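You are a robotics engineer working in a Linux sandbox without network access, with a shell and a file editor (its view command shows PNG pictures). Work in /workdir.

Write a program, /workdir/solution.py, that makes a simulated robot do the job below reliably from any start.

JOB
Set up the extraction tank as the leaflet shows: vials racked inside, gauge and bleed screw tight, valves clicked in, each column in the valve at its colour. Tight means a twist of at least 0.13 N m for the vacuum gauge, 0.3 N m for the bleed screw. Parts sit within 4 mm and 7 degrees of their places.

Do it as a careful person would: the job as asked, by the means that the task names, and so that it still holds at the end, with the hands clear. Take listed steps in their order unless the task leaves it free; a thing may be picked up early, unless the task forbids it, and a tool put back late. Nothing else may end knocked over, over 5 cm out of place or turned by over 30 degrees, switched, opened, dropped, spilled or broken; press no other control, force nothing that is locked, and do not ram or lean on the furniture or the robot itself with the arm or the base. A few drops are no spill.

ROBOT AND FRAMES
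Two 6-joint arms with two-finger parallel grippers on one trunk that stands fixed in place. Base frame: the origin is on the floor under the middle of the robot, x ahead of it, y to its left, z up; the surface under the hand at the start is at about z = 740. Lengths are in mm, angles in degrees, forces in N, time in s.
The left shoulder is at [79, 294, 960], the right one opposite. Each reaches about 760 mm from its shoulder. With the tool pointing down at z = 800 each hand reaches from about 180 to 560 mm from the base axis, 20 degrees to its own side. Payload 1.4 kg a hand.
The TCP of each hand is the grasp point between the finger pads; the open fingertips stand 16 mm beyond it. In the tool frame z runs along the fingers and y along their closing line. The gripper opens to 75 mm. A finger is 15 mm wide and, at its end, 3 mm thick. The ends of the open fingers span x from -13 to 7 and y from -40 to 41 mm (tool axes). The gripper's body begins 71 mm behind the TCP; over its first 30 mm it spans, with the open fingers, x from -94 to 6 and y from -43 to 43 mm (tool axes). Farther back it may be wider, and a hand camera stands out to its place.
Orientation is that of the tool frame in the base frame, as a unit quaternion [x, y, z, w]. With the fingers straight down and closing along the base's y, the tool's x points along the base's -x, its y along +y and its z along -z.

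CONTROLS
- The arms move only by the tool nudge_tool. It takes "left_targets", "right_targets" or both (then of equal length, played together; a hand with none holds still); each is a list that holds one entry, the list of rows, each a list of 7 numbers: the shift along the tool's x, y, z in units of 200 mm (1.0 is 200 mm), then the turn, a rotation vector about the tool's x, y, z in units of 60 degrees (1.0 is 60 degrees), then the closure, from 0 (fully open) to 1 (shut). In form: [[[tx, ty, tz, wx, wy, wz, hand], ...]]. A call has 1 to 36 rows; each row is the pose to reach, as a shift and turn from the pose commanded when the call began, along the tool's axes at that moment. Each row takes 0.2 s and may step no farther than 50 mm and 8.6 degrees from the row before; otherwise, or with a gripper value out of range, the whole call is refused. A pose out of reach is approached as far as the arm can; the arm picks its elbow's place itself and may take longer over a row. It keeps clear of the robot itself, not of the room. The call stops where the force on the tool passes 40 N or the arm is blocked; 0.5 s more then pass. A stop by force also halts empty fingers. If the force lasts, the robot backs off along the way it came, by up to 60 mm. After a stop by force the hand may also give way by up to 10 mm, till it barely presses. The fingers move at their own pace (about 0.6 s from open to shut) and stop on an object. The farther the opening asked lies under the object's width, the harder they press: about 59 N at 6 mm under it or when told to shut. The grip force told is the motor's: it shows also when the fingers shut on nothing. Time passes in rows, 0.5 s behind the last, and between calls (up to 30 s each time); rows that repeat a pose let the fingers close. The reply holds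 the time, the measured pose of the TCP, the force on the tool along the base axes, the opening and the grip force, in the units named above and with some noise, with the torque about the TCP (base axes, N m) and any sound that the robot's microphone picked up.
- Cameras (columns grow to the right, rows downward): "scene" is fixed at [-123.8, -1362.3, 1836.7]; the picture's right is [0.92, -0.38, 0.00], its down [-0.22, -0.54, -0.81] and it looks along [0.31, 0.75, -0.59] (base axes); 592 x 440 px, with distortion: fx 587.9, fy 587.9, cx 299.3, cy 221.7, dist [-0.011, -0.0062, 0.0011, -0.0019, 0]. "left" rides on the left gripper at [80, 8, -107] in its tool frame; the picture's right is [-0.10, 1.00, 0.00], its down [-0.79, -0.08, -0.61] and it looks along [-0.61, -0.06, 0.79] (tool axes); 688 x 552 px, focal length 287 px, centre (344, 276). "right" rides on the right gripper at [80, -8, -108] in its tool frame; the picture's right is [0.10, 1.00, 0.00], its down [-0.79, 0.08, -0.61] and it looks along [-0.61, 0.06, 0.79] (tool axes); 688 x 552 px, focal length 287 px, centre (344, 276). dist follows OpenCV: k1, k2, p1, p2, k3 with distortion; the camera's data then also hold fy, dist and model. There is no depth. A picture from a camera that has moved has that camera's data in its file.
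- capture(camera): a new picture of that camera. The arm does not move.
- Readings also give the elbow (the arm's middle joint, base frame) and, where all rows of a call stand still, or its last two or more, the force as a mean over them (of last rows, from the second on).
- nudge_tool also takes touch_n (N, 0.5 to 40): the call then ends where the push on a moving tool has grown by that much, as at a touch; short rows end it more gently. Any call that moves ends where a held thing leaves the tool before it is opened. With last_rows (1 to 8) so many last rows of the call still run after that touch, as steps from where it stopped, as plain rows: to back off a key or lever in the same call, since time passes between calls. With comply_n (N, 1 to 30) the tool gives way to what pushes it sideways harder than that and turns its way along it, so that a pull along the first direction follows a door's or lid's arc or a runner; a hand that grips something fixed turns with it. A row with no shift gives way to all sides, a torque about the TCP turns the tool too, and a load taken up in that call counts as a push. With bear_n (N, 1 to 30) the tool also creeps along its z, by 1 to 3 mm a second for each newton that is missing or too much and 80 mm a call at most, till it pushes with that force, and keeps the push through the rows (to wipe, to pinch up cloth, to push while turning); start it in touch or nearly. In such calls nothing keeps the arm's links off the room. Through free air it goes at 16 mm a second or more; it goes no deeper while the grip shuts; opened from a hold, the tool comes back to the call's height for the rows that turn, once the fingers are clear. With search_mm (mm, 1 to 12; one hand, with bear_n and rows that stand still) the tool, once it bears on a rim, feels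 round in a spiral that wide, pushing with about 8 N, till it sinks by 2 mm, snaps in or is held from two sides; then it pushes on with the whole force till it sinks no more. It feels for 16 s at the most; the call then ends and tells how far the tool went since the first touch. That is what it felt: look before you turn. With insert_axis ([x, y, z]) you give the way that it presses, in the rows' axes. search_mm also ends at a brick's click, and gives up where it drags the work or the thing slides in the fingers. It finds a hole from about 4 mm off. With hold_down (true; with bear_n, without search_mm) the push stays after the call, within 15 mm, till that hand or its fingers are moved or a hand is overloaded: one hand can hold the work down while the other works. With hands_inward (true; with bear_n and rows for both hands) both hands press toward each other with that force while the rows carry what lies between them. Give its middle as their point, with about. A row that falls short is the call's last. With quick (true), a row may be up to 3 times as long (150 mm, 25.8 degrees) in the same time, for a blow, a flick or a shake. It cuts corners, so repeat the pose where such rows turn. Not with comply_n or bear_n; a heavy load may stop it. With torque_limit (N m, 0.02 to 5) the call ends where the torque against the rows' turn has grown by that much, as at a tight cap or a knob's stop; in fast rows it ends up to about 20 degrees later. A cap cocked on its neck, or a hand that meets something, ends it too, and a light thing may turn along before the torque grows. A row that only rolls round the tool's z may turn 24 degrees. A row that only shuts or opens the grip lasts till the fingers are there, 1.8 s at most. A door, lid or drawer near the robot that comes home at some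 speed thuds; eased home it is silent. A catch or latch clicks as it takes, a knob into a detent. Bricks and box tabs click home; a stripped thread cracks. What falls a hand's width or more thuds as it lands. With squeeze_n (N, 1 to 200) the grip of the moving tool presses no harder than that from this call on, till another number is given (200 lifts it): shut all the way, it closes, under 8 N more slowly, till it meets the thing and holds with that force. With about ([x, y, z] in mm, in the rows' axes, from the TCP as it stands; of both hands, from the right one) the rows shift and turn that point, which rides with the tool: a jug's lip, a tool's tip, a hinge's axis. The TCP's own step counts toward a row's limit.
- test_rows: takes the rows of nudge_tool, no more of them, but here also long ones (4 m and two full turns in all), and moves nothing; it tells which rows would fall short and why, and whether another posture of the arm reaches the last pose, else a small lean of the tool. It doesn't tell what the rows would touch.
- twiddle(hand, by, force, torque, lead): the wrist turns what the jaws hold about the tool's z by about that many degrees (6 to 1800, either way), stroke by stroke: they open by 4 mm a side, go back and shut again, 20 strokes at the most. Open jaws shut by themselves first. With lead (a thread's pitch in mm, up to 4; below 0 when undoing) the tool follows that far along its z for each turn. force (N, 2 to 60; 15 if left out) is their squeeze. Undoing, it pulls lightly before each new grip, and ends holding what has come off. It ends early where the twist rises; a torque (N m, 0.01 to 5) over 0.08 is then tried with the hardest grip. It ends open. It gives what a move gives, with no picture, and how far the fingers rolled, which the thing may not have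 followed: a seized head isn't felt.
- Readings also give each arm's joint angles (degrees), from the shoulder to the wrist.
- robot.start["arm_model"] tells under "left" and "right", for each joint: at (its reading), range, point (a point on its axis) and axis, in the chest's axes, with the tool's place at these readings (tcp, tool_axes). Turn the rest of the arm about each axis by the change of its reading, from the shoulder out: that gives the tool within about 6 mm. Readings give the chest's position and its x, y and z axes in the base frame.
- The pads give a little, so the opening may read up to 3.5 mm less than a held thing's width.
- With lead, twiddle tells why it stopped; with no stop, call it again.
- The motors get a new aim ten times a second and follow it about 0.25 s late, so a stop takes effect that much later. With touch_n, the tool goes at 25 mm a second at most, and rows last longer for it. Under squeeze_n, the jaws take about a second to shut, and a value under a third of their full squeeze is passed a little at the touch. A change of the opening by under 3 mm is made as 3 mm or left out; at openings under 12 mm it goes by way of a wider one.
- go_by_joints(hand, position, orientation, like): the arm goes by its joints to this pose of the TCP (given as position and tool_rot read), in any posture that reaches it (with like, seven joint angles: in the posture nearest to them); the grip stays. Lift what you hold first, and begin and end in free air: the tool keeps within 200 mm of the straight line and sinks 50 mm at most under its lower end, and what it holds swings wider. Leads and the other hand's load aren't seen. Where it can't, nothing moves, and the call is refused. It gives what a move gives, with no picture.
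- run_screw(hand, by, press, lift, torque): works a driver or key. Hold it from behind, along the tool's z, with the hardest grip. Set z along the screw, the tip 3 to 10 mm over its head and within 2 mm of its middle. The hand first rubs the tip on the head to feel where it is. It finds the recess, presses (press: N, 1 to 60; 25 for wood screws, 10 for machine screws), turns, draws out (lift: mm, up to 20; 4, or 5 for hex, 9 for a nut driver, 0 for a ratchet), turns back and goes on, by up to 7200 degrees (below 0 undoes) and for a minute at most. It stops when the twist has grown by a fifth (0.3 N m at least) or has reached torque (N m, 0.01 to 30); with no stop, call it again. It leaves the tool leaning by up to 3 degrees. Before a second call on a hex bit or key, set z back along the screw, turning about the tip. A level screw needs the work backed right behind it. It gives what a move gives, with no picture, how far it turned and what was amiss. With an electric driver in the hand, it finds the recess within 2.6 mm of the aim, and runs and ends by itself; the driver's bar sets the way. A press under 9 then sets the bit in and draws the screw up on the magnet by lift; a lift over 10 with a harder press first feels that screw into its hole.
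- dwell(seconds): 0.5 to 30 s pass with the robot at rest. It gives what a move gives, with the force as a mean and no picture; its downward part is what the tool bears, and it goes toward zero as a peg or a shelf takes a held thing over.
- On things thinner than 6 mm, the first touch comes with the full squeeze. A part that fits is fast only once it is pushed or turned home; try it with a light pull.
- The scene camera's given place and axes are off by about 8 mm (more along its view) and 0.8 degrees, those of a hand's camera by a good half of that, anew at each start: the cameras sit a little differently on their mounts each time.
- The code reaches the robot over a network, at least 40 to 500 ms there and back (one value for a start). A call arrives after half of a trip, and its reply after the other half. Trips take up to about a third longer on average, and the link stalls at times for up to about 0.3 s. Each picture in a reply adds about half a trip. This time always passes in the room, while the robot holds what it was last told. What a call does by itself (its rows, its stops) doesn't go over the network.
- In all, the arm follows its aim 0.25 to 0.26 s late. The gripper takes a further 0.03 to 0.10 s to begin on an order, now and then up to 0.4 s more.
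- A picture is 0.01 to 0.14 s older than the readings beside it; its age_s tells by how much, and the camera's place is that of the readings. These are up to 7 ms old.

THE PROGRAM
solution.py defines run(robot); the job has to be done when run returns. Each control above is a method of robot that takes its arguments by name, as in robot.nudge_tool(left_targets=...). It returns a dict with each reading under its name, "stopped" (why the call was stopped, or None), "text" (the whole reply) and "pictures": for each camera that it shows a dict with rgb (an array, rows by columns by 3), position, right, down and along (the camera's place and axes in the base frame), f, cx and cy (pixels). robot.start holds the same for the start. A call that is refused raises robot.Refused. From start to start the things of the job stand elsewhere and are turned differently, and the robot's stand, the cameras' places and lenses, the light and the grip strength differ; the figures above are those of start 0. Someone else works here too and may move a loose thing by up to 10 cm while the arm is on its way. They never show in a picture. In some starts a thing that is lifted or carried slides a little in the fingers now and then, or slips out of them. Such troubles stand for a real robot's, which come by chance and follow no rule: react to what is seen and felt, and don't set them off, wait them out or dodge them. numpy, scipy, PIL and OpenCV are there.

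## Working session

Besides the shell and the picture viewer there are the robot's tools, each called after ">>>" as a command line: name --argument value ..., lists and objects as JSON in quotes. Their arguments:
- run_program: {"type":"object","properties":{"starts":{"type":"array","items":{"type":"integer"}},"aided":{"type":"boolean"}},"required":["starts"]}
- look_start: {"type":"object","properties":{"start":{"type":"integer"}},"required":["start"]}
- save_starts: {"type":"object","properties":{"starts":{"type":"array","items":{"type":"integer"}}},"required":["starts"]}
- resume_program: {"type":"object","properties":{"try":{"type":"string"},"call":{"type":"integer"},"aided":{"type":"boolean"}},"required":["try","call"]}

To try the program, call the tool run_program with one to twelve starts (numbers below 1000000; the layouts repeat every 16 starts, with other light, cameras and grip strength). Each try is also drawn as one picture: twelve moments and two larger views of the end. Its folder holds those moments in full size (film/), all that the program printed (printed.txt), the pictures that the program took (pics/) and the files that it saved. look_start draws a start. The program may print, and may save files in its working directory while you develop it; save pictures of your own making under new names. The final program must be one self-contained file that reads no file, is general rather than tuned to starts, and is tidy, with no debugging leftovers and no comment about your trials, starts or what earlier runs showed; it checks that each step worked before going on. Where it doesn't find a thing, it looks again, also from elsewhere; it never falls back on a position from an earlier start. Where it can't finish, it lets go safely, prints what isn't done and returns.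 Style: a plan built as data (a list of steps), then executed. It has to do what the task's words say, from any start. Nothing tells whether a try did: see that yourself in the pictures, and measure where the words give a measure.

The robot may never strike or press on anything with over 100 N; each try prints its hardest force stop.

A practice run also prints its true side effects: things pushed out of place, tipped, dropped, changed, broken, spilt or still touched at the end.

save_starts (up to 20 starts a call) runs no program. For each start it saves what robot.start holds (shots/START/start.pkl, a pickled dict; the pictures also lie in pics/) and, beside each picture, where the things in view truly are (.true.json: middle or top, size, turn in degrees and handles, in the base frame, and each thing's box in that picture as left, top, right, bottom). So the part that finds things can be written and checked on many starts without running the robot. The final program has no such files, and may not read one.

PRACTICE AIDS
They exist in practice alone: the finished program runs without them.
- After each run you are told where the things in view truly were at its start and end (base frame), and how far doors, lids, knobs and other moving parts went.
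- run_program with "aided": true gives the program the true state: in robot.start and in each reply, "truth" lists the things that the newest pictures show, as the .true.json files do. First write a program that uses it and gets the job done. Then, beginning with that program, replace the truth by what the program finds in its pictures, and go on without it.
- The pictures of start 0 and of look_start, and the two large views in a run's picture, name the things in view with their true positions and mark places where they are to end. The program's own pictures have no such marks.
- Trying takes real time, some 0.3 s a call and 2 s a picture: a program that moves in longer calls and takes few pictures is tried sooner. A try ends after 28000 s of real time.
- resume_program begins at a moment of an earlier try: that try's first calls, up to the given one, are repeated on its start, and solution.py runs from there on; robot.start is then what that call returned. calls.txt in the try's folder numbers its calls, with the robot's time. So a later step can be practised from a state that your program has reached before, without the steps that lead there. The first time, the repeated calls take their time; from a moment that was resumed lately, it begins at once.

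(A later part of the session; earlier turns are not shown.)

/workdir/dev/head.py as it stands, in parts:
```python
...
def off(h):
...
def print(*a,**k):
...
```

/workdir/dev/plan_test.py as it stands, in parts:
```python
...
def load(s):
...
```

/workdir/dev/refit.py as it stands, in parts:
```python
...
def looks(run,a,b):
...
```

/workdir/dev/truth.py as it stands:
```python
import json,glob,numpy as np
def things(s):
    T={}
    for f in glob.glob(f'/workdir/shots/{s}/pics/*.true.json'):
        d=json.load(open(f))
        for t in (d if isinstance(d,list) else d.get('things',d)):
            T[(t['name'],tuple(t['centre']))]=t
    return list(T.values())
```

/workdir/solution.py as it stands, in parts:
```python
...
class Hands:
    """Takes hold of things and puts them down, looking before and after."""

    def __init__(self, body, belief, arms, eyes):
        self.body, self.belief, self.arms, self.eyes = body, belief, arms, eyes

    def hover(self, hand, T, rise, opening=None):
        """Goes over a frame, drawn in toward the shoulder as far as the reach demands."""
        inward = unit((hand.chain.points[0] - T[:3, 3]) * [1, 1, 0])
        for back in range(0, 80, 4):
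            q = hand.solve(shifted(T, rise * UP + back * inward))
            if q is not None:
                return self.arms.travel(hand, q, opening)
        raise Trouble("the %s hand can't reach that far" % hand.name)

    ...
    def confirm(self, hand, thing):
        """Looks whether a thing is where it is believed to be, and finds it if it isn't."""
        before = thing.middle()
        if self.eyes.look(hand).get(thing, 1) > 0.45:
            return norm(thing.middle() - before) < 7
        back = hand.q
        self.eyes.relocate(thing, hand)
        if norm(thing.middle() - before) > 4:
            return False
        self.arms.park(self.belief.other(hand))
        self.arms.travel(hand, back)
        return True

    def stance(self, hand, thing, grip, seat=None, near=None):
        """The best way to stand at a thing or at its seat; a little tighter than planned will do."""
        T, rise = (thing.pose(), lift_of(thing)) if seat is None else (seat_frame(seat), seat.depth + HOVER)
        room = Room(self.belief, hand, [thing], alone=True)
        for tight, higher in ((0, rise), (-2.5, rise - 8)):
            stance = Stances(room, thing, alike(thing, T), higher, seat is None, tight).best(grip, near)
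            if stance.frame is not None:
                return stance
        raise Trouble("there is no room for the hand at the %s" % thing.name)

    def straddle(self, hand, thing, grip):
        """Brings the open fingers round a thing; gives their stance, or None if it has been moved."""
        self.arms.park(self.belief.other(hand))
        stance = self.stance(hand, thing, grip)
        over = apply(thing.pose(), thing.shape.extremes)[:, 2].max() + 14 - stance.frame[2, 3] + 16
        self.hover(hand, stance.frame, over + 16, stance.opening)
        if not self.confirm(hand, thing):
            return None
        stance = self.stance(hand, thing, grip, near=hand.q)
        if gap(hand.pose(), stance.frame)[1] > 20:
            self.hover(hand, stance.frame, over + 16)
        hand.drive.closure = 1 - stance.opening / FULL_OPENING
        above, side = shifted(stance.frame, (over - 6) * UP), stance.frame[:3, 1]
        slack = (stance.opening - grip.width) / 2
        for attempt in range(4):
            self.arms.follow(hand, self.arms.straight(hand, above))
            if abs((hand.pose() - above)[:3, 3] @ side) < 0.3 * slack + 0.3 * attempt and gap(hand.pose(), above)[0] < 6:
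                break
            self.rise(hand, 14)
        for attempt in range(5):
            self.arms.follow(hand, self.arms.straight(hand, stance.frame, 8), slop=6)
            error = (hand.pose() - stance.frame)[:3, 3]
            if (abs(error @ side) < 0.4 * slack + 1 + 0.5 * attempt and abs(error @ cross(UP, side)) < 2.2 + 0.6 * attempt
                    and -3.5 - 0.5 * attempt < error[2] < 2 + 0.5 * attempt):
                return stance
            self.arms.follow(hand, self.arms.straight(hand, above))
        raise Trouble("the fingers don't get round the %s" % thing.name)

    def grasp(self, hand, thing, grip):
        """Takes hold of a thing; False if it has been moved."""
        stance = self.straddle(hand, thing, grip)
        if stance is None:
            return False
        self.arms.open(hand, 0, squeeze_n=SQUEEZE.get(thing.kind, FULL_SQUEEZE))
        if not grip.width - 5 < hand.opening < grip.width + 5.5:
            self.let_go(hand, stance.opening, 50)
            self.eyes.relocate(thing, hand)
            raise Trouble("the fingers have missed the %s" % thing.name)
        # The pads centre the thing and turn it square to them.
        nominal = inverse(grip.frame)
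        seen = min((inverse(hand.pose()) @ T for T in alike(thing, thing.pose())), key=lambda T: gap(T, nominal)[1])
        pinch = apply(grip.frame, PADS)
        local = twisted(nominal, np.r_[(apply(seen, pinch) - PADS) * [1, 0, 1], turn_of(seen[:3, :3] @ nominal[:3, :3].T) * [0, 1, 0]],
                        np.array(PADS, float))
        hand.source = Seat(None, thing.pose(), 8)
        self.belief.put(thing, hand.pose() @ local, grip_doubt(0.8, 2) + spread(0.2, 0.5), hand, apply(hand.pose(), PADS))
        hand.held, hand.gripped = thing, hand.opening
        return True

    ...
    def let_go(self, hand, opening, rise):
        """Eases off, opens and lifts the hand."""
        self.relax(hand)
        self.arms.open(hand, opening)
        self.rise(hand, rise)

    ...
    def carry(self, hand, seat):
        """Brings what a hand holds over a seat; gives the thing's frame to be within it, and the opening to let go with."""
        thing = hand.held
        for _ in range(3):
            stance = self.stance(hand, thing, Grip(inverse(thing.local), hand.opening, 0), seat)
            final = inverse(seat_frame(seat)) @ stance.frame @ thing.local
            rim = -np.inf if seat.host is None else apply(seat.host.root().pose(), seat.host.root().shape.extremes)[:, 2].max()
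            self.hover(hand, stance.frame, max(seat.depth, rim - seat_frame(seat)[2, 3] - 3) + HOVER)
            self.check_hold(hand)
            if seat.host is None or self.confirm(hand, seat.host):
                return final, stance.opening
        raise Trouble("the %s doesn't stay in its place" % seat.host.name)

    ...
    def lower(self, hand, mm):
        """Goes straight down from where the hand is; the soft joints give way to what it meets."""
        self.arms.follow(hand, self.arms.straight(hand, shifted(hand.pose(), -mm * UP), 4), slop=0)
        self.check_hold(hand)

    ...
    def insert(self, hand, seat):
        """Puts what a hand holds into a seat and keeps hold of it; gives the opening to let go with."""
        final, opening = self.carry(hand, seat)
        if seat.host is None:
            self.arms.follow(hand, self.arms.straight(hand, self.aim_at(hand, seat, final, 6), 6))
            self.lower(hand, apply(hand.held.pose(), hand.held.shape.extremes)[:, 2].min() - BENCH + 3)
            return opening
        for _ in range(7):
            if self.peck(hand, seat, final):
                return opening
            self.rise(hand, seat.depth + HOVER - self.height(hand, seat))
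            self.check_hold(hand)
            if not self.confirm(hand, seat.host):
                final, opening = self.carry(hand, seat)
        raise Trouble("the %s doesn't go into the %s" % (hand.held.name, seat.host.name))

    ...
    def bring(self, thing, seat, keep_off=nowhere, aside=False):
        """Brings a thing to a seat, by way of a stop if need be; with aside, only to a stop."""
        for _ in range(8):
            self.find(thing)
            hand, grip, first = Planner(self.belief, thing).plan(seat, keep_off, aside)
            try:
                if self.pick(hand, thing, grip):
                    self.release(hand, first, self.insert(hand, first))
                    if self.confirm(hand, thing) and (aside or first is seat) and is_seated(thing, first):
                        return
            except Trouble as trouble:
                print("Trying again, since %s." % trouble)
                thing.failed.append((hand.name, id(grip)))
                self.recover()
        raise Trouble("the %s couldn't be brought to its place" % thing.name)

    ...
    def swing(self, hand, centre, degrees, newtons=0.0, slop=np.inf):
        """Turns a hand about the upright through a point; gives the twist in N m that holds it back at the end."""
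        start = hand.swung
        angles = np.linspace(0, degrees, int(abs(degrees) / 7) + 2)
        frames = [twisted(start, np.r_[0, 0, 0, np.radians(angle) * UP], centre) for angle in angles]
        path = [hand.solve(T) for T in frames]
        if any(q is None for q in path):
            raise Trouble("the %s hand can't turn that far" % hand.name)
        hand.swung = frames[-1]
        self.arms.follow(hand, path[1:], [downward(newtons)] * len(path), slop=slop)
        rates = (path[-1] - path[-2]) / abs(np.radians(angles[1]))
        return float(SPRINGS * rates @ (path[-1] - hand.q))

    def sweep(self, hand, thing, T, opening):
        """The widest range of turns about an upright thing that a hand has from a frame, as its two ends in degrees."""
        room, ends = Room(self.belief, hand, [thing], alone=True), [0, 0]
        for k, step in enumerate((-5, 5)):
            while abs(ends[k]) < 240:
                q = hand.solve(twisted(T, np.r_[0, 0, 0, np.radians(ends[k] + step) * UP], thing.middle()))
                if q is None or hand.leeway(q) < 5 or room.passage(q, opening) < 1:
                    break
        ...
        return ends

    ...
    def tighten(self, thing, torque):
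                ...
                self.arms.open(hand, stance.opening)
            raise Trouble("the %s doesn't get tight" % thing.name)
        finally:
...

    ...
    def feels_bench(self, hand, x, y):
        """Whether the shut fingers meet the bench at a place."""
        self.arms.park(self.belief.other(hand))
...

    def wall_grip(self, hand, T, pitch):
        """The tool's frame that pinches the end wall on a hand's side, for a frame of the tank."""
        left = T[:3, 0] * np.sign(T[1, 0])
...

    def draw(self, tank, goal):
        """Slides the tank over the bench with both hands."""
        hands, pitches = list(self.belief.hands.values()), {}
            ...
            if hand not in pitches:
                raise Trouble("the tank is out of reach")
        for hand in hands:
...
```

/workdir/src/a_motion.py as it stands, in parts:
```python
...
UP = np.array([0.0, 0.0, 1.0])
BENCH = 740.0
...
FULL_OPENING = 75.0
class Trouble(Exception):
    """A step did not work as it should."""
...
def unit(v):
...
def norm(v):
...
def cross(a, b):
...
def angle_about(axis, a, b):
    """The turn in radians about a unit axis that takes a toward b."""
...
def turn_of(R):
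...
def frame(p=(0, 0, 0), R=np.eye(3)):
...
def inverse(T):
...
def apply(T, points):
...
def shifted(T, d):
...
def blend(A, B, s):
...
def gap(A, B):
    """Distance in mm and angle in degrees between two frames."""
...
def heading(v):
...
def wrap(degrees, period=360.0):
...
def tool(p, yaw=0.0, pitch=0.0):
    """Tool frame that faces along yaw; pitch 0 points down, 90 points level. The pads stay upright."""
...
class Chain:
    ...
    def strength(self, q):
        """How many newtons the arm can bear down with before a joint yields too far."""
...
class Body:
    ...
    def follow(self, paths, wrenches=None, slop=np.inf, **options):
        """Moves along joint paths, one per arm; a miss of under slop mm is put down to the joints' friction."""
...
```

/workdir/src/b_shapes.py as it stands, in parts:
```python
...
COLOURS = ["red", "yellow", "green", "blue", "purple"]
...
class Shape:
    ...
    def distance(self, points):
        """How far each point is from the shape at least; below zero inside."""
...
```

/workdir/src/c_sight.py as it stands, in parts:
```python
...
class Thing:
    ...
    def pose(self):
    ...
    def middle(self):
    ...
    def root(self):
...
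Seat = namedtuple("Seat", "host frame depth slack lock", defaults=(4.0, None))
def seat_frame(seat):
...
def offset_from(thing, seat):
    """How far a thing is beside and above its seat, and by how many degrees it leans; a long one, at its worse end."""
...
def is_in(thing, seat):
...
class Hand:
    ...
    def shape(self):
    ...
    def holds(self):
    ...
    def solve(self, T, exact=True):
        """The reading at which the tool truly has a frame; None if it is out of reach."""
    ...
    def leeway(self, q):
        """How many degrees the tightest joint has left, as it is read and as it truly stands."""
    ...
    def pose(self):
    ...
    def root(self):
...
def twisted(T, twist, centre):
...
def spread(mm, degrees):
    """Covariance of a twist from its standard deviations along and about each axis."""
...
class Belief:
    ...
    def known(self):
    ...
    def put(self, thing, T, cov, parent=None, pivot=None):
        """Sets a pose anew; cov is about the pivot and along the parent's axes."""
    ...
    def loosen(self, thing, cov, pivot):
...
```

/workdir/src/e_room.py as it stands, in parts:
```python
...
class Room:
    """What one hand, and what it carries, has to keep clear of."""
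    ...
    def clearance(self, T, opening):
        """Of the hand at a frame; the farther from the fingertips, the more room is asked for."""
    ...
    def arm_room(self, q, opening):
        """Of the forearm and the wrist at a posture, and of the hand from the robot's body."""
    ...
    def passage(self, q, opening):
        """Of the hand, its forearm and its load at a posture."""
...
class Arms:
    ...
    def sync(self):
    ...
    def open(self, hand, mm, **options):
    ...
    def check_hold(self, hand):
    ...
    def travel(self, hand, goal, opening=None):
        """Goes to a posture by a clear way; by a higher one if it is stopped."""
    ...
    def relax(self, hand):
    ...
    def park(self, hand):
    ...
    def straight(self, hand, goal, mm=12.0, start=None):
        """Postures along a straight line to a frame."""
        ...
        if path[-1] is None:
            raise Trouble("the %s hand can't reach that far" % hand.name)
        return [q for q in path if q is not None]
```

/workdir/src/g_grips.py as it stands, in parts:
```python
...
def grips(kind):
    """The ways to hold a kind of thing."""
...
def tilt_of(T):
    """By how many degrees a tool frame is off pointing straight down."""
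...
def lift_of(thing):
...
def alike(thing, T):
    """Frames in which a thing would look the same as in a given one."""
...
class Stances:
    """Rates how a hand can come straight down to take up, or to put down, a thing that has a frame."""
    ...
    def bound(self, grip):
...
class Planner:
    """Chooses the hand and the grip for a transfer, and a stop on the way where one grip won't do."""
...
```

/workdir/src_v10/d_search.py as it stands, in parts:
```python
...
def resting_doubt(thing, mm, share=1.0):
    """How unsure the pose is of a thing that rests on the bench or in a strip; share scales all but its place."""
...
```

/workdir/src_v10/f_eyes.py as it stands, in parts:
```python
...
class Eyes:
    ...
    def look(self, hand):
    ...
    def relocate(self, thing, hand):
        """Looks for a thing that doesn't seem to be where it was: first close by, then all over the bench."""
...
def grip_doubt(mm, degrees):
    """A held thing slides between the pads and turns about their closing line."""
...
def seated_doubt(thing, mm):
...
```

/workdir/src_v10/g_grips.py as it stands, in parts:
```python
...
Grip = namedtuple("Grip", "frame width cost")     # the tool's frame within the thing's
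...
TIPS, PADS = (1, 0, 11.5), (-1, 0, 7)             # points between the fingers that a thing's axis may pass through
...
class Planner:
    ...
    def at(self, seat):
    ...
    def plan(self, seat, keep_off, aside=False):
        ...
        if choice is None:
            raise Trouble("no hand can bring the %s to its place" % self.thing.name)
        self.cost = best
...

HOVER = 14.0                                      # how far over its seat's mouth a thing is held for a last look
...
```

```bash
cd /workdir && cat > src/h_hands.py <<'EOF'

# ---------------------------------------------------------------- picking and placing

FULL_SQUEEZE = 200
SQUEEZE = {"vial": 30, **dict.fromkeys(COLOURS, 30)}
PUSHES = (12, 18, 24, 30, 36)
# Where to try a seat, ahead of its middle and beside it, one try after the other.
PROBES = [(0, 0), (0, 0), (0, 0), (1, 0), (-1, 0), (0, 1), (0, -1), (2, 0), (-2, 0)]

# torque is what to tighten to, with room to spare; drag is what shows that the thread has taken.
Thread = namedtuple("Thread", "torque squeeze drag")
THREADS = {"gauge": Thread(0.25, 30, 0.0), "screw": Thread(0.45, FULL_SQUEEZE, 0.11)}
LEAD = 1.5                                        # mm a turn


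def downward(newtons):
    return np.array([0, 0, -newtons, 0, 0, 0.0])


def turned(T, centre, degrees):
    """A frame turned about the upright through a point."""
    return twisted(T, np.r_[0, 0, 0, np.radians(degrees) * UP], centre)


def is_seated(thing, seat):
    return not thing.lost and thing.parent is seat.host and is_in(thing, seat)


class Hands:
    """Takes hold of things and puts them down, looking before and after."""

    def __init__(self, body, belief, arms, eyes):
        self.body, self.belief, self.arms, self.eyes = body, belief, arms, eyes

    def hover(self, hand, T, rise, opening=None):
        """Goes over a frame, drawn in toward the shoulder as far as the reach demands."""
        inward = unit((hand.chain.points[0] - T[:3, 3]) * [1, 1, 0])
        for back in range(0, 80, 4):
            q = hand.solve(shifted(T, rise * UP + back * inward))
            if q is not None:
                return self.arms.travel(hand, q, opening)
        raise Trouble("the %s hand can't reach that far" % hand.name)

    def confirm(self, hand, thing):
        """Looks whether a thing is where it is believed to be, and finds it if it isn't."""
        before = thing.middle()
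        if self.eyes.look(hand).get(thing, 1) > 0.45:
            return norm(thing.middle() - before) < 7
        back = hand.q
        self.eyes.relocate(thing, hand)
        if norm(thing.middle() - before) > 4:
            return False
        self.arms.park(self.belief.other(hand))
        self.arms.travel(hand, back)
        return True

    def stance(self, hand, thing, grip, seat=None, near=None):
        """The best way to stand at a thing or at its seat; a little tighter than planned will do."""
        T, rise = (thing.pose(), lift_of(thing)) if seat is None else (seat_frame(seat), seat.depth + HOVER)
        room = Room(self.belief, hand, [thing], alone=True)
        for tight, higher in ((0, rise), (-3.5, rise - 8)):
            stance = Stances(room, thing, T, higher, seat is None, tight).best(grip, near)
            if stance.frame is not None:
                return stance
        raise Trouble("there is no room for the hand at the %s" % thing.name)

    def straddle(self, hand, thing, grip):
        """Brings the open fingers round a thing; gives their stance, or None if it has been moved."""
        self.arms.park(self.belief.other(hand))
        stance = self.stance(hand, thing, grip)
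        over = apply(thing.pose(), thing.shape.extremes)[:, 2].max() + 30 - stance.frame[2, 3]
        self.hover(hand, stance.frame, over + 16, stance.opening)
        if not self.confirm(hand, thing):
            return None
        stance = self.stance(hand, thing, grip, near=hand.q)
        if gap(hand.pose(), stance.frame)[1] > 20:
            self.hover(hand, stance.frame, over + 16)
        hand.drive.closure = 1 - stance.opening / FULL_OPENING
        above, side = shifted(stance.frame, (over - 6) * UP), stance.frame[:3, 1]
        slack = (stance.opening - grip.width) / 2
        for attempt in range(4):
            self.arms.follow(hand, self.arms.straight(hand, above))
            if abs((hand.pose() - above)[:3, 3] @ side) < 0.3 * slack + 0.3 * attempt and gap(hand.pose(), above)[0] < 6:
                break
            self.arms.rise(hand, 14)
        for attempt in range(5):
            self.arms.follow(hand, self.arms.straight(hand, stance.frame, 8), slop=6)
            error = (hand.pose() - stance.frame)[:3, 3]
            if (abs(error @ side) < 0.4 * slack + 1 + 0.5 * attempt and abs(error @ cross(UP, side)) < 2.2 + 0.6 * attempt
                    and -3.5 - 0.5 * attempt < error[2] < 2 + 0.5 * attempt):
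                return stance
            self.arms.follow(hand, self.arms.straight(hand, above))
        raise Trouble("the fingers don't get round the %s" % thing.name)

    def shut(self, hand, thing, grip, squeeze):
        self.arms.open(hand, 0, squeeze_n=squeeze)
        return grip.width - 5 < hand.opening < grip.width + 5.5

    def grasp(self, hand, thing, grip):
        """Takes hold of a thing; gives the hand's stance, or None if the thing has been moved."""
        stance = self.straddle(hand, thing, grip)
        if stance is None:
            return None
        if not self.shut(hand, thing, grip, SQUEEZE.get(thing.kind, FULL_SQUEEZE)):
            self.let_go(hand, stance.opening, 50)
            self.eyes.relocate(thing, hand)
            raise Trouble("the fingers have missed the %s" % thing.name)
        # The pads centre the thing and turn it square to them.
        nominal = inverse(grip.frame)
        seen = min((inverse(hand.pose()) @ T for T in alike(thing, thing.pose())), key=lambda T: gap(T, nominal)[1])
        slide = (apply(seen, apply(grip.frame, PADS)) - PADS) * [1, 0, 1]
        local = twisted(nominal, np.r_[slide, turn_of(seen[:3, :3] @ nominal[:3, :3].T) * [0, 1, 0]], np.array(PADS, float))
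        hand.source = Seat(None, thing.pose(), 8)
        self.belief.put(thing, hand.pose() @ local, grip_doubt(0.8, 2) + spread(0.2, 0.5), hand, apply(hand.pose(), PADS))
        hand.held, hand.gripped = thing, hand.opening
        return stance

    def let_go(self, hand, opening, rise):
        """Eases off, opens and lifts the hand."""
        self.arms.relax(hand)
        self.arms.open(hand, opening)
        self.arms.rise(hand, rise)

    def release(self, hand, seat, opening):
        thing, T = hand.held, seat_frame(seat)
        if seat.host is None:
            thing.sunk_to = 0.0
            T = shifted(T, (thing.middle() - apply(T, thing.shape.centre)) * [1, 1, 0])
            self.belief.put(thing, T, resting_doubt(thing, 2.5))
        else:
            thing.sunk_to = T[2, 3] + seat.depth
            T = thing.pose() if thing.big else shifted(T, max(offset_from(thing, seat)[1], 0) * UP)
            self.belief.put(thing, T, seated_doubt(thing, 1.5), seat.host)
        hand.held = None
        self.let_go(hand, opening, apply(T, thing.shape.extremes)[:, 2].max() + 36 - hand.pose()[2, 3])

    def carry(self, hand, seat):
        """Brings what a hand holds over a seat; gives the thing's frame to be within it, and the opening to let go with."""
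        thing = hand.held
        for _ in range(3):
            stance = self.stance(hand, thing, Grip(inverse(thing.local), hand.opening, 0), seat)
            final = inverse(seat_frame(seat)) @ stance.frame @ thing.local
            rim = -np.inf if seat.host is None else apply(seat.host.root().pose(), seat.host.root().shape.extremes)[:, 2].max()
            self.hover(hand, stance.frame, max(seat.depth, rim - seat_frame(seat)[2, 3] - 3) + HOVER)
            if seat.host is None or self.confirm(hand, seat.host):
                return final, stance.opening
        raise Trouble("the %s doesn't stay in its place" % seat.host.name)

    def aim_at(self, hand, seat, final, height):
        """The tool's frame at which what it holds is at a height over a seat."""
        return shifted(seat_frame(seat) @ final @ inverse(hand.held.local), height * UP)

    def height(self, hand, seat):
        return offset_from(hand.held, seat)[1]

    def lower(self, hand, mm):
        """Goes straight down from where the hand is; the soft joints give way to what it meets."""
        self.arms.follow(hand, self.arms.straight(hand, shifted(hand.pose(), -mm * UP), 4), slop=0)
        self.arms.check_hold(hand)

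    def bear(self, hand, start, end):
        """Changes the force that a hand bears down with; says whether the arm has stood it."""
        ramp = np.r_[np.linspace(start, end, int(abs(end - start) / 4) + 2)[1:], end]
        return self.arms.follow(hand, [hand.q] * len(ramp), [downward(force) for force in ramp], slop=0)

    def press(self, hand, pushes):
        """Bears down on a held thing, ever harder, till it is heard to snap in; then eases off."""
        snaps, last = self.body.snaps, 0.0
        for newtons in pushes:
            last = newtons * self.bear(hand, last, newtons)
            if not last or self.body.snaps > snaps:
                break
        self.bear(hand, last, 0)
        self.arms.check_hold(hand)

    def peck(self, hand, seat, final):
        """Lines a held thing up just over a seat's mouth and lowers it with a light push."""
        for attempt in range(5):
            mouth = self.aim_at(hand, seat, final, seat.depth + 4)
            high = shifted(mouth, 9 * UP)
            self.arms.follow(hand, self.arms.straight(hand, high) + self.arms.straight(hand, mouth, 4, high))
            if offset_from(hand.held, seat)[0] < 0.7 + 0.2 * attempt + 0.8 * hand.held.big:
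                break
        self.lower(hand, self.height(hand, seat) - max(seat.depth - 12, seat.slack - 6))
        if seat.depth > 15 and self.height(hand, seat) < seat.depth - 5:
            self.arms.follow(hand, self.arms.straight(hand, self.aim_at(hand, seat, final, 9), 8), slop=0)
            self.lower(hand, self.height(hand, seat) + 3)
        if self.height(hand, seat) > seat.slack - 3:
            self.press(hand, [5])

    def has_entered(self, hand, seat, snaps):
        """Whether a held thing is in its seat, by feel and by sight; it is made fast there if the grip allows."""
        thing = hand.held
        if self.body.snaps == snaps and self.height(hand, seat) < seat.slack + 2 and seat.depth < 15:
            self.eyes.look(hand)
        entered = is_in(thing, seat)
        if seat.lock == "thread":
            entered = thing.fast = self.catches(hand, seat) if THREADS[thing.kind].drag else entered
        elif seat.lock == "snap":
            if entered and self.body.snaps == snaps and tilt_of(hand.pose()) < 32:
                self.press(hand, PUSHES)
            thing.fast = self.body.snaps > snaps
        return entered or thing.fast

    def insert(self, hand, seat):
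        """Puts what a hand holds into a seat and keeps hold of it; gives the opening to let go with."""
        thing, snaps = hand.held, self.body.snaps
        final, opening = self.carry(hand, seat)
        if seat.host is None:
            self.arms.follow(hand, self.arms.straight(hand, self.aim_at(hand, seat, final, 6), 6))
            self.lower(hand, self.height(hand, seat) + 3)
            return opening
        for attempt, (ahead, beside) in enumerate(PROBES):
            if attempt in (1, 5) or attempt == 0 and (tilt_of(hand.pose()) > 35 or thing.kind == "screw"):
                self.eyes.side_look(hand, apply(seat_frame(seat), seat.depth * UP))
            side = hand.pose()[:3, 1] @ seat.host.pose()[:3, :3] * [1, 1, 0]
            probe = (2.5 if thing.big else 1.3) * (ahead * cross(side, UP) + beside * side)
            self.peck(hand, seat._replace(frame=shifted(seat.frame, probe)), final)
            if self.has_entered(hand, seat, snaps):
                return opening
            self.arms.rise(hand, seat.depth + HOVER - self.height(hand, seat))
            self.arms.check_hold(hand)
            if not self.confirm(hand, seat.host) or gap(hand.pose(), self.aim_at(hand, seat, final, 0))[1] > 15:
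                final, opening = self.carry(hand, seat)
        raise Trouble("the %s doesn't go into the %s" % (thing.name, seat.host.name))

    def transfer(self, hand, thing, grip, seat):
        """Picks a thing up and puts it in a seat; says whether it is there."""
        lift = lift_of(thing)
        if self.grasp(hand, thing, grip) is None:
            return False
        thing.sunk_to = 0.0
        self.arms.rise(hand, lift + 8)
        self.arms.check_hold(hand)
        self.eyes.look(hand)
        self.release(hand, seat, self.insert(hand, seat))
        self.confirm(hand, thing)
        return is_seated(thing, seat)

    def upright_grip(self, thing, seat, merit):
        """The hand and the grip from above that suit some work on a seated thing best."""
        planner, options = Planner(self.belief, thing, -1.0), []
        for (now, then), grip in product(zip(planner.source, planner.at(seat)), grips(thing.kind)):
            if tilt_of(grip.frame) < 46 and np.isfinite(then.best(grip).cost + now.best(grip).cost):
                cost = grip.cost + now.best(grip).cost + 3 * thing.failed.count((now.hand.name, id(grip)))
                options.append((cost - merit(now.hand, now.best(grip)), now.hand, grip))
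        if not options:
            raise Trouble("no hand gets at the %s from above" % thing.name)
        return min(options, key=lambda option: option[0])[1:]

    def click(self, hand, thing, grip, seat):
        """Takes hold of a thing that rests in its seat and presses it home."""
        snaps, stance = self.body.snaps, self.grasp(hand, thing, grip)
        if stance is not None:
            self.press(hand, PUSHES + (44,) * (len(thing.failed) > 0))
            thing.fast = self.body.snaps > snaps
            self.release(hand, seat, stance.opening)
            self.confirm(hand, thing)
            if not thing.fast:
                raise Trouble("the %s hasn't clicked in" % thing.name)

    def choose(self, thing, seat, keep_off, aside):
        """The hand, the grip and the seat of a thing's next transfer; small things that hem it in are moved first."""
        for _ in range(3):
            for tight in (0, -2.5):
                plan = Planner(self.belief, thing, tight).plan(seat, keep_off, aside)
                if plan:
                    return plan[1:]
            near = [other for other in self.belief.known() if not other.big and other is not thing and other.parent is None]
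            for other in sorted(near, key=lambda other: norm(other.middle() - thing.middle()))[:3]:
                plan = Planner(self.belief, other).plan(None, lambda places: np.linalg.norm(places - thing.middle()[:2], axis=1) < 130, True)
                if plan and norm(other.middle() - thing.middle()) < thing.shape.radius + 90:
                    self.transfer(plan[1], other, *plan[2:])
                    break
        raise Trouble("no hand can bring the %s to its place" % thing.name)

    def bring(self, thing, seat, keep_off=nowhere, aside=False):
        """Sees to it that a thing is in a seat, by way of a stop if need be; with aside, only that it gets to a stop."""
        thing.goal = None if aside else seat
        for _ in range(10):
            self.eyes.review(thing)
            if thing.parent is seat.host is not None and not thing.fast and not is_in(thing, seat):
                self.eyes.relocate(thing)
            if not aside and (thing.fast or is_seated(thing, seat) and seat.lock != "snap"):
                return
            first = None
            if is_seated(thing, seat):
                hand, grip = self.upright_grip(thing, seat, lambda hand, stance: min(hand.chain.strength(hand.solve(stance.frame)), 42) / 4)
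            else:
                hand, grip, first = self.choose(thing, seat, keep_off, aside)
            try:
                if first is None:
                    self.click(hand, thing, grip, seat)
                elif self.transfer(hand, thing, grip, first) and aside:
                    return
            except Trouble as trouble:
                print("Trying again, since %s." % trouble)
                thing.failed.append((hand.name, id(grip)))
                self.recover()
        raise Trouble("the %s couldn't be brought to its place" % thing.name)

    # ------------------------------------------------------------ after a mishap

    def recover(self):
        """Leaves both hands empty, with what they held put down safely."""
        for hand in self.belief.hands.values():
            if hand.held is not None:
                self.arms.relax(hand)
                try:
                    if hand.holds():
                        self.set_down(hand)
                except Trouble as trouble:
                    print("Letting go, since %s." % trouble)
            if hand.held is not None:
                self.abandon(hand)

    def set_down(self, hand):
        """Puts what a hand holds in the handiest free place; a thing that is fast stays where it is."""
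        thing, stop = hand.held, hand.source
        if thing.fast:
            return self.release(hand, thing.goal, hand.opening + 14)
        self.arms.rise(hand, 30)
        self.eyes.look(hand)
        if not thing.big:
            planner, grip = Planner(self.belief, thing), Grip(inverse(thing.local), hand.opening, 0)
            side, best = list(self.belief.hands.values()).index(hand), np.inf
            for extra, seat in planner.stops(nowhere):
                stances = planner.at(seat)[side]
                if extra + stances.bound(grip) < best and extra + stances.best(grip).cost < best:
                    best, stop = extra + stances.best(grip).cost, seat
        self.release(hand, stop, self.insert(hand, stop))
        self.confirm(hand, thing)

    def abandon(self, hand):
        """Lowers what a hand still holds onto whatever is under it and lets go; the thing has to be found anew."""
        thing, room = hand.held, Room(self.belief, hand, alone=True)
        if hand.holds():
            self.arms.rise(hand, -next((mm for mm in range(0, 300, 3) if room.distance(
                apply(shifted(thing.pose(), -mm * UP), thing.shape.cloud)) < 0), 0))
        hand.held = None
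        self.belief.lose(thing)
        self.let_go(hand, min(hand.gripped + 16, FULL_OPENING), 40)

    # ------------------------------------------------------------ screwing

    def sweep(self, hand, thing, T, opening):
        """The widest range of turns about an upright thing that a hand has from a frame, as its two ends in degrees."""
        room, ends = Room(self.belief, hand, [thing], alone=True), [0, 0]
        for k, step in enumerate((-5, 5)):
            while abs(ends[k]) < 240:
                S = turned(T, thing.middle(), ends[k] + step)
                q = hand.solve(S)
                if q is None or hand.leeway(q) < 5 or min(room.clearance(S, opening), room.arm_room(q, opening)) < 1:
                    break
                ends[k] += step
        return ends

    def swing(self, hand, T, centre, start, end, newtons=0.0, pace=7.0, **options):
        """Turns a hand from one angle to another about the upright through a point; says whether it got there."""
        path = [hand.solve(turned(T, centre, angle)) for angle in np.linspace(start, end, int(abs(end - start) / pace) + 2)[1:]]
        if any(q is None for q in path):
            raise Trouble("the %s hand can't turn that far" % hand.name)
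        return self.arms.follow(hand, path, [downward(newtons)] * len(path), slop=0 if newtons else 5, **options)

    def catches(self, hand, seat):
        """Whether the thread of a held thing has taken: a little turn then meets some drag."""
        thing, T, drags = hand.held, hand.pose(), []
        beside, above, _ = offset_from(thing, seat)
        if beside > 5 or above > seat.slack + 2:
            return False
        centre = thing.middle()
        angles = np.linspace(0, max(self.sweep(hand, thing, T, hand.opening)[0], -48), 5)
        for start, end in zip(angles, angles[1:]):
            self.swing(hand, T, centre, start, end, 5, 4)
            drags.append(hand.drive.torque[2])
        self.arms.check_hold(hand)
        return angles[-1] > -20 or np.mean(drags[1:]) > THREADS[thing.kind].drag

    def screw_down(self, thing, seat, torque):
        """Turns a thing stroke by stroke, till two strokes in a row have run up against a torque."""
        def merit(hand, stance):
            low, high = self.sweep(hand, thing, *stance[1:])
            return min(high - low, 220) / 50 - 10 * (high - low < 40) - abs(tilt_of(stance.frame) - 15) / 10

        hand, grip = self.upright_grip(thing, seat, merit)
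        stance = self.straddle(hand, thing, grip)
        if stance is None:
            raise Trouble("the %s doesn't stay in its place" % thing.name)
        centre, height = thing.middle(), np.clip(offset_from(thing, seat)[1], 0, seat.slack)
        low, high = self.sweep(hand, thing, shifted(stance.frame, -height * UP), stance.opening)
        angle = turns = stops = 0
        try:
            while stops < 2 and turns < seat.slack / LEAD + 2:
                T = shifted(stance.frame, -min(LEAD * turns + 1, height + 1) * UP)
                start = min(high, angle + 70) if stops else high
                self.swing(hand, T, centre, angle, start)
                if not self.shut(hand, thing, grip, THREADS[thing.kind].squeeze):
                    raise Trouble("the fingers have missed the %s" % thing.name)
                self.bear(hand, 0, 8)
                free = self.swing(hand, T, centre, start, low, 8, 3 if stops else 7, torque_limit=torque)
                stops = 0 if free and hand.drive.torque[2] < torque else stops + 1
                angle = low + wrap(np.degrees(angle_about(UP, turned(T, centre, (low + start) / 2)[:3, 1], hand.pose()[:3, 1]))) + (start - low) / 2
                turns += max(start - angle, 20) / 360
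                self.arms.relax(hand)
                self.arms.open(hand, stance.opening)
        finally:
            self.let_go(hand, stance.opening, 45)
            thing.local = shifted(thing.local, -min(LEAD * turns, height) * UP)
            self.belief.loosen(thing, spread([0.3, 0.3, 3], 0.3), thing.middle())
        return hand

    def tighten(self, thing, seat):
        """Screws a thing tight, and looks whether it has come all the way down."""
        for share in (1, 1.2, 1.4):
            self.eyes.relocate(thing, self.screw_down(thing, seat, share * THREADS[thing.kind].torque))
            if thing.parent is not seat.host:
                break
            if offset_from(thing, seat)[1] < 2.2:
                return
        raise Trouble("the %s doesn't get tight" % thing.name)

    # ------------------------------------------------------------ the bench and the tank

    def feels_bench(self, hand, x, y):
        """Whether the shut fingers meet the bench at a place."""
        self.arms.park(self.belief.other(hand))
        room = Room(self.belief, hand)
        for yaw in (0, -45, 45, -90, 90):
            T = tool([x, y, BENCH], yaw * hand.side, 5) @ frame([0, 0, -16])
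            postures = [hand.solve(shifted(T, z * UP)) for z in (20, 70)]
            if all(q is not None and room.passage(q, 0) > 6 for q in postures) and hand.solve(shifted(T, -15 * UP)) is not None:
                self.arms.travel(hand, postures[1], 0)
                self.arms.follow(hand, self.arms.straight(hand, shifted(T, 10 * UP)))
                self.arms.follow(hand, self.arms.straight(hand, shifted(T, -14 * UP), 4), slop=0)
                met = hand.pose()[2, 3] > T[2, 3] - 6
                self.arms.rise(hand, 70)
                return met
        return False

    def wall_grip(self, hand, T, pitch):
        """The tool's frame that pinches the end wall on a hand's side, for a frame of the tank."""
        left = T[:3, 0] * np.sign(T[1, 0])
        return tool(T[:3, 3] + hand.side * 126.5 * left + 83 * UP, heading(left) - 90, pitch) @ frame([8, 0, -7])

    def draw(self, tank, goal):
        """Slides the tank over the bench with both hands."""
        hands, pitches = list(self.belief.hands.values()), {}
        for hand in hands:
            for pitch in range(15, 70, 5):
                postures = [hand.solve(shifted(self.wall_grip(hand, T, pitch), z * UP)) for T in (tank.pose(), goal) for z in (0, 45)]
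                if all(q is not None and hand.leeway(q) > 5 for q in postures):
                    pitches.setdefault(hand, pitch)
            if hand not in pitches:
                raise Trouble("the tank is out of reach")
        for hand in hands:
            self.arms.park(hand)
        for hand in hands:
            self.hover(hand, self.wall_grip(hand, tank.pose(), pitches[hand]), 45, 26)
            if not self.confirm(hand, tank):
                return
        for hand in hands:
            for z in (26, 0):
                self.arms.follow(hand, self.arms.straight(hand, shifted(self.wall_grip(hand, tank.pose(), pitches[hand]), z * UP), 8))
        for hand in hands:
            self.arms.open(hand, 0, squeeze_n=FULL_SQUEEZE)
        pull = 7.0
        for _ in range(4 * all(2 < hand.opening < 11 for hand in hands)):
            start, before = tank.pose(), [hand.pose() for hand in hands]
            if norm((goal - start)[:2, 3]) < 5:
                break
            shares = np.linspace(0, 1, int(gap(start, goal)[0] / 5) + 3)[1:]
            paths = {hand.name: [hand.solve(blend(start, goal, s) @ inverse(start) @ T) for s in shares] for hand, T in zip(hands, before)}
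            if any(q is None for path in paths.values() for q in path):
                break
            wrench = np.r_[pull * unit((goal - start)[:3, 3]), 0, 0, 0]
            self.body.follow(paths, {name: [wrench] * len(shares) for name in paths}, slop=0)
            self.arms.sync()
            (a, b), (c, d) = [apply(T, PADS) for T in before], [apply(hand.pose(), PADS) for hand in hands]
            moved = np.r_[(c + d - a - b) / 2 * [1, 1, 0], angle_about(UP, b - a, d - c) * UP]
            tank.local = twisted(tank.local, moved, (a + b) / 2)
            self.belief.loosen(tank, resting_doubt(tank, 2.5), tank.middle())
            pull += 1.5
        self.body.follow({hand.name: [hand.q] * 2 for hand in hands}, slop=0)
        for hand in hands:
            self.arms.open(hand, 26)
        for hand in hands:
            self.arms.rise(hand, 45)
        for hand in hands:
            self.confirm(hand, tank)
EOF
cat dev/rep.py; grep -h gauge runs/010_start15/log.txt | tail -5 | cut -c1-200; ls runs/010_start15
```

```text
from lib import *
import time
from truth import things as truth_things
class End(Exception): pass
class Replay:
    Refused=KeyError
    def __init__(s,run):
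        s.start,s.calls=pickle.load(open(f'/workdir/runs/{run}/calls.pkl','rb')); s.k=0; s.npic=0
    def __getattr__(s,name):
        def call(**k):
            if s.k>=len(s.calls): raise End()
            n,k0,r=s.calls[s.k][:3]; s.k+=1
            if n!=name: raise End('diverged at %d: %s for %s'%(s.k,name,n))
            s.npic+=name=='capture'
            return full(r)
        return call
def full(r):
    if r.get('pictures'): r=dict(r); r['pictures']={n:{**p,'rgb':cv2.imdecode(p['rgb'],-1)} for n,p in r['pictures'].items()}
    return r
def setup(robot):
    body=Body(robot); B=Belief(body,robot.start['pictures']); arms=Arms(body,B); return body,B,arms,Eyes(body,B,arms)
def shots_of(run):
    "(hand, picture, readings) of every capture"
    R=Replay(run); body=Body(R); out=[]
    for c in R.calls:
        n,k,r=c[:3]
        if isinstance(r,str) or n=='test_rows': continue
        if n=='capture': out.append((k['camera'],full(r)['pictures'][k['camera']],c[3] if len(c)>3 else body.readings()))
        else: body.take(r)
    return R.start,out
def offline_survey(run):
    start,S=shots_of(run); body,B,arms,eyes=setup(FakeRobot(start)); V=[]; left=list(S)
    def views_of(hand,looks,origin=(0,0)):
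        for _ in looks:
            if not left or left[0][0]!=hand.name: return
            n,p,r=left.pop(0); V.append(View(B,hand,p,r)); V[-1].grey=hand.grey; yield V[-1]
    eyes.views_of=views_of; eyes.survey(); return B,eyes,V
def wire(view,B,things,s=2,gain=150):
    B.advance(view.readings); eye=view.hand.camera.pose()
    im=np.ascontiguousarray(cv2.resize(np.clip(view.image*gain,0,255).astype(np.uint8)[...,::-1],None,fx=s,fy=s,interpolation=cv2.INTER_CUBIC))
    for t in things:
        T=t.pose(); pts=t.shape.edges(apply(inverse(T),eye[:3,3]),3)[0]; px,l=view.project(eye,apply(T,pts))
        for p in px[(l[:,2]>30)&view.inside(px)]: cv2.circle(im,tuple(np.round(((p+.5)*s-.5)*16).astype(int)),10,(0,255,0),-1,cv2.LINE_AA,4)
    return np.ascontiguousarray(im[::-1,::-1])
def compare(B,s):
    TT=truth_things(s%16); C=np.array([t['centre'] for t in TT]); lid=B.things[2]
    W=[T for k,T in true_things(s) if k=='lid'][0]@inverse(lid.pose()); o=[]
    for t in B.things[2:]:
        if t.lost: o.append(t.kind[:3]+':LOST'); continue
        c=apply(W,t.middle()); d=np.linalg.norm(C-c,axis=1).min()
        if d>4 and t.kind not in('strip','tray'): o.append('%s:%.1f'%(t.kind[:3],d) if d<15 else '%s(%d,%d,%d)'%(t.kind[:3],*c))
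    return ' '.join(o)
 360   597 STEP ('screw_on', 'gauge', -111.6, 0.25)
 360   597  plan gauge [ 357.4 -354.1  756.4] axis [ 0. -0.  1.] right a15 w40 [ 0.  0. 25.] cost 0.1  0.4s
 370   612   relocate gauge
 427   748 FAILED the gauge is nowhere to be seen
 427   748 PRINT FAILED ('screw_on', 'gauge', -111.6, 0.25) the gauge is nowhere to be seen
calls.pkl
calls.txt
film
film.png
log.txt
looks.pkl
pics
printed.txt
solution.py
survey.pkl
```

```bash
cd /workdir && python - <<'EOF'
import pickle,glob,numpy as np
for r in sorted(glob.glob('runs/010_start*')):
    L=pickle.load(open(r+'/looks.pkl','rb')); miss={}; out=[]
    for l in L:
        cnt={}
        for kind,T,s in l['things']:
            i=cnt[kind]=cnt.get(kind,-1)+1
            if s is None: continue
            k=(kind,i); miss[k]=miss.get(k,0)+1 if s<.3 else 0
            if miss[k]==2: out.append('%d:%s(%d,%d,%d)'%(l['call'],kind,*T[:3,3]))
    print(r[9:],len(L),' '.join(out)[:420])
EOF
```

```text
start0 120 688:valve(400,-161,848) 817:screw(398,-242,861) 864:lid(397,-126,829) 919:valve(388,-125,851) 959:valve(400,-57,846)
start1 101 748:lid(413,-249,830) 748:gauge(412,-136,856) 748:screw(415,-362,862) 748:valve(413,-215,846) 748:valve(412,-181,846) 809:tray(544,-431,739)
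start10 184 616:vial(402,-21,759) 644:vial(403,-20,758) 747:vial(403,-20,758) 747:vial(403,-54,758) 747:gauge(391,20,861) 747:valve(389,-57,851) 755:valve(389,-23,851) 799:gauge(386,18,868) 799:valve(387,-26,857) 837:lid(388,-94,838) 890:lid(373,-94,836) 890:gauge(366,19,861) 1005:red(757,-130,747) 1090:yellow(319,-349,745) 1406:purple(472,249,744) 1509:purple(472,249,744)
start11 75 90:valve(523,36,745) 152:valve(523,36,745) 211:tray(490,-301,740)
start12 109 412:vial(402,-205,759)
start13 111 606:valve(383,-136,747) 647:red(364,93,745) 647:purple(427,179,739) 747:tank(401,-155,741) 747:blue(297,158,739) 774:yellow(195,140,739) 787:lid(399,-174,834) 826:blue(290,157,739)
start14 126 120:tank(482,-177,741) 336:tray(435,-367,740) 378:yellow(365,171,739) 594:yellow(365,171,739) 622:lid(403,-191,830) 654:yellow(365,171,739) 709:lid(402,-192,830)
start15 94 229:tray(460,-274,739) 307:vial(430,-43,760) 319:vial(431,-114,760)
start4 128 221:tray(357,-414,739) 390:valve(403,-69,745) 583:vial(411,-228,760) 583:vial(414,-263,759) 583:vial(407,-197,761) 601:vial(413,-297,760) 629:vial(409,-162,759) 671:vial(409,-163,760) 671:vial(411,-228,760) 671:vial(407,-197,761) 682:screw(408,-343,865) 690:valve(402,-69,746) 859:valve(417,-55,745)
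start5 70 129:valve(536,-19,745) 417:vial(425,-119,759) 417:vial(426,-219,759) 417:vial(426,-186,760) 417:vial(425,-151,759) 450:vial(426,-254,760) 474:gauge(423,-74,856) 474:valve(423,-118,846) 537:screw(420,-294,873)
start6 72 172:tray(405,-311,740) 301:tray(405,-312,739) 395:lid(402,-140,830) 395:gauge(403,-27,858) 395:screw(402,-252,864) 395:valve(403,-72,845) 395:valve(403,-107,846)
start7 202 542:tray(547,-263,740) 798:vial(415,3,759) 867:vial(414,-127,759) 885:vial(415,2,759) 896:vial(417,-62,759) 896:vial(417,-28,758) 903:vial(416,-94,759) 943:lid(420,-61,830) 943:screw(421,-173,863)
```

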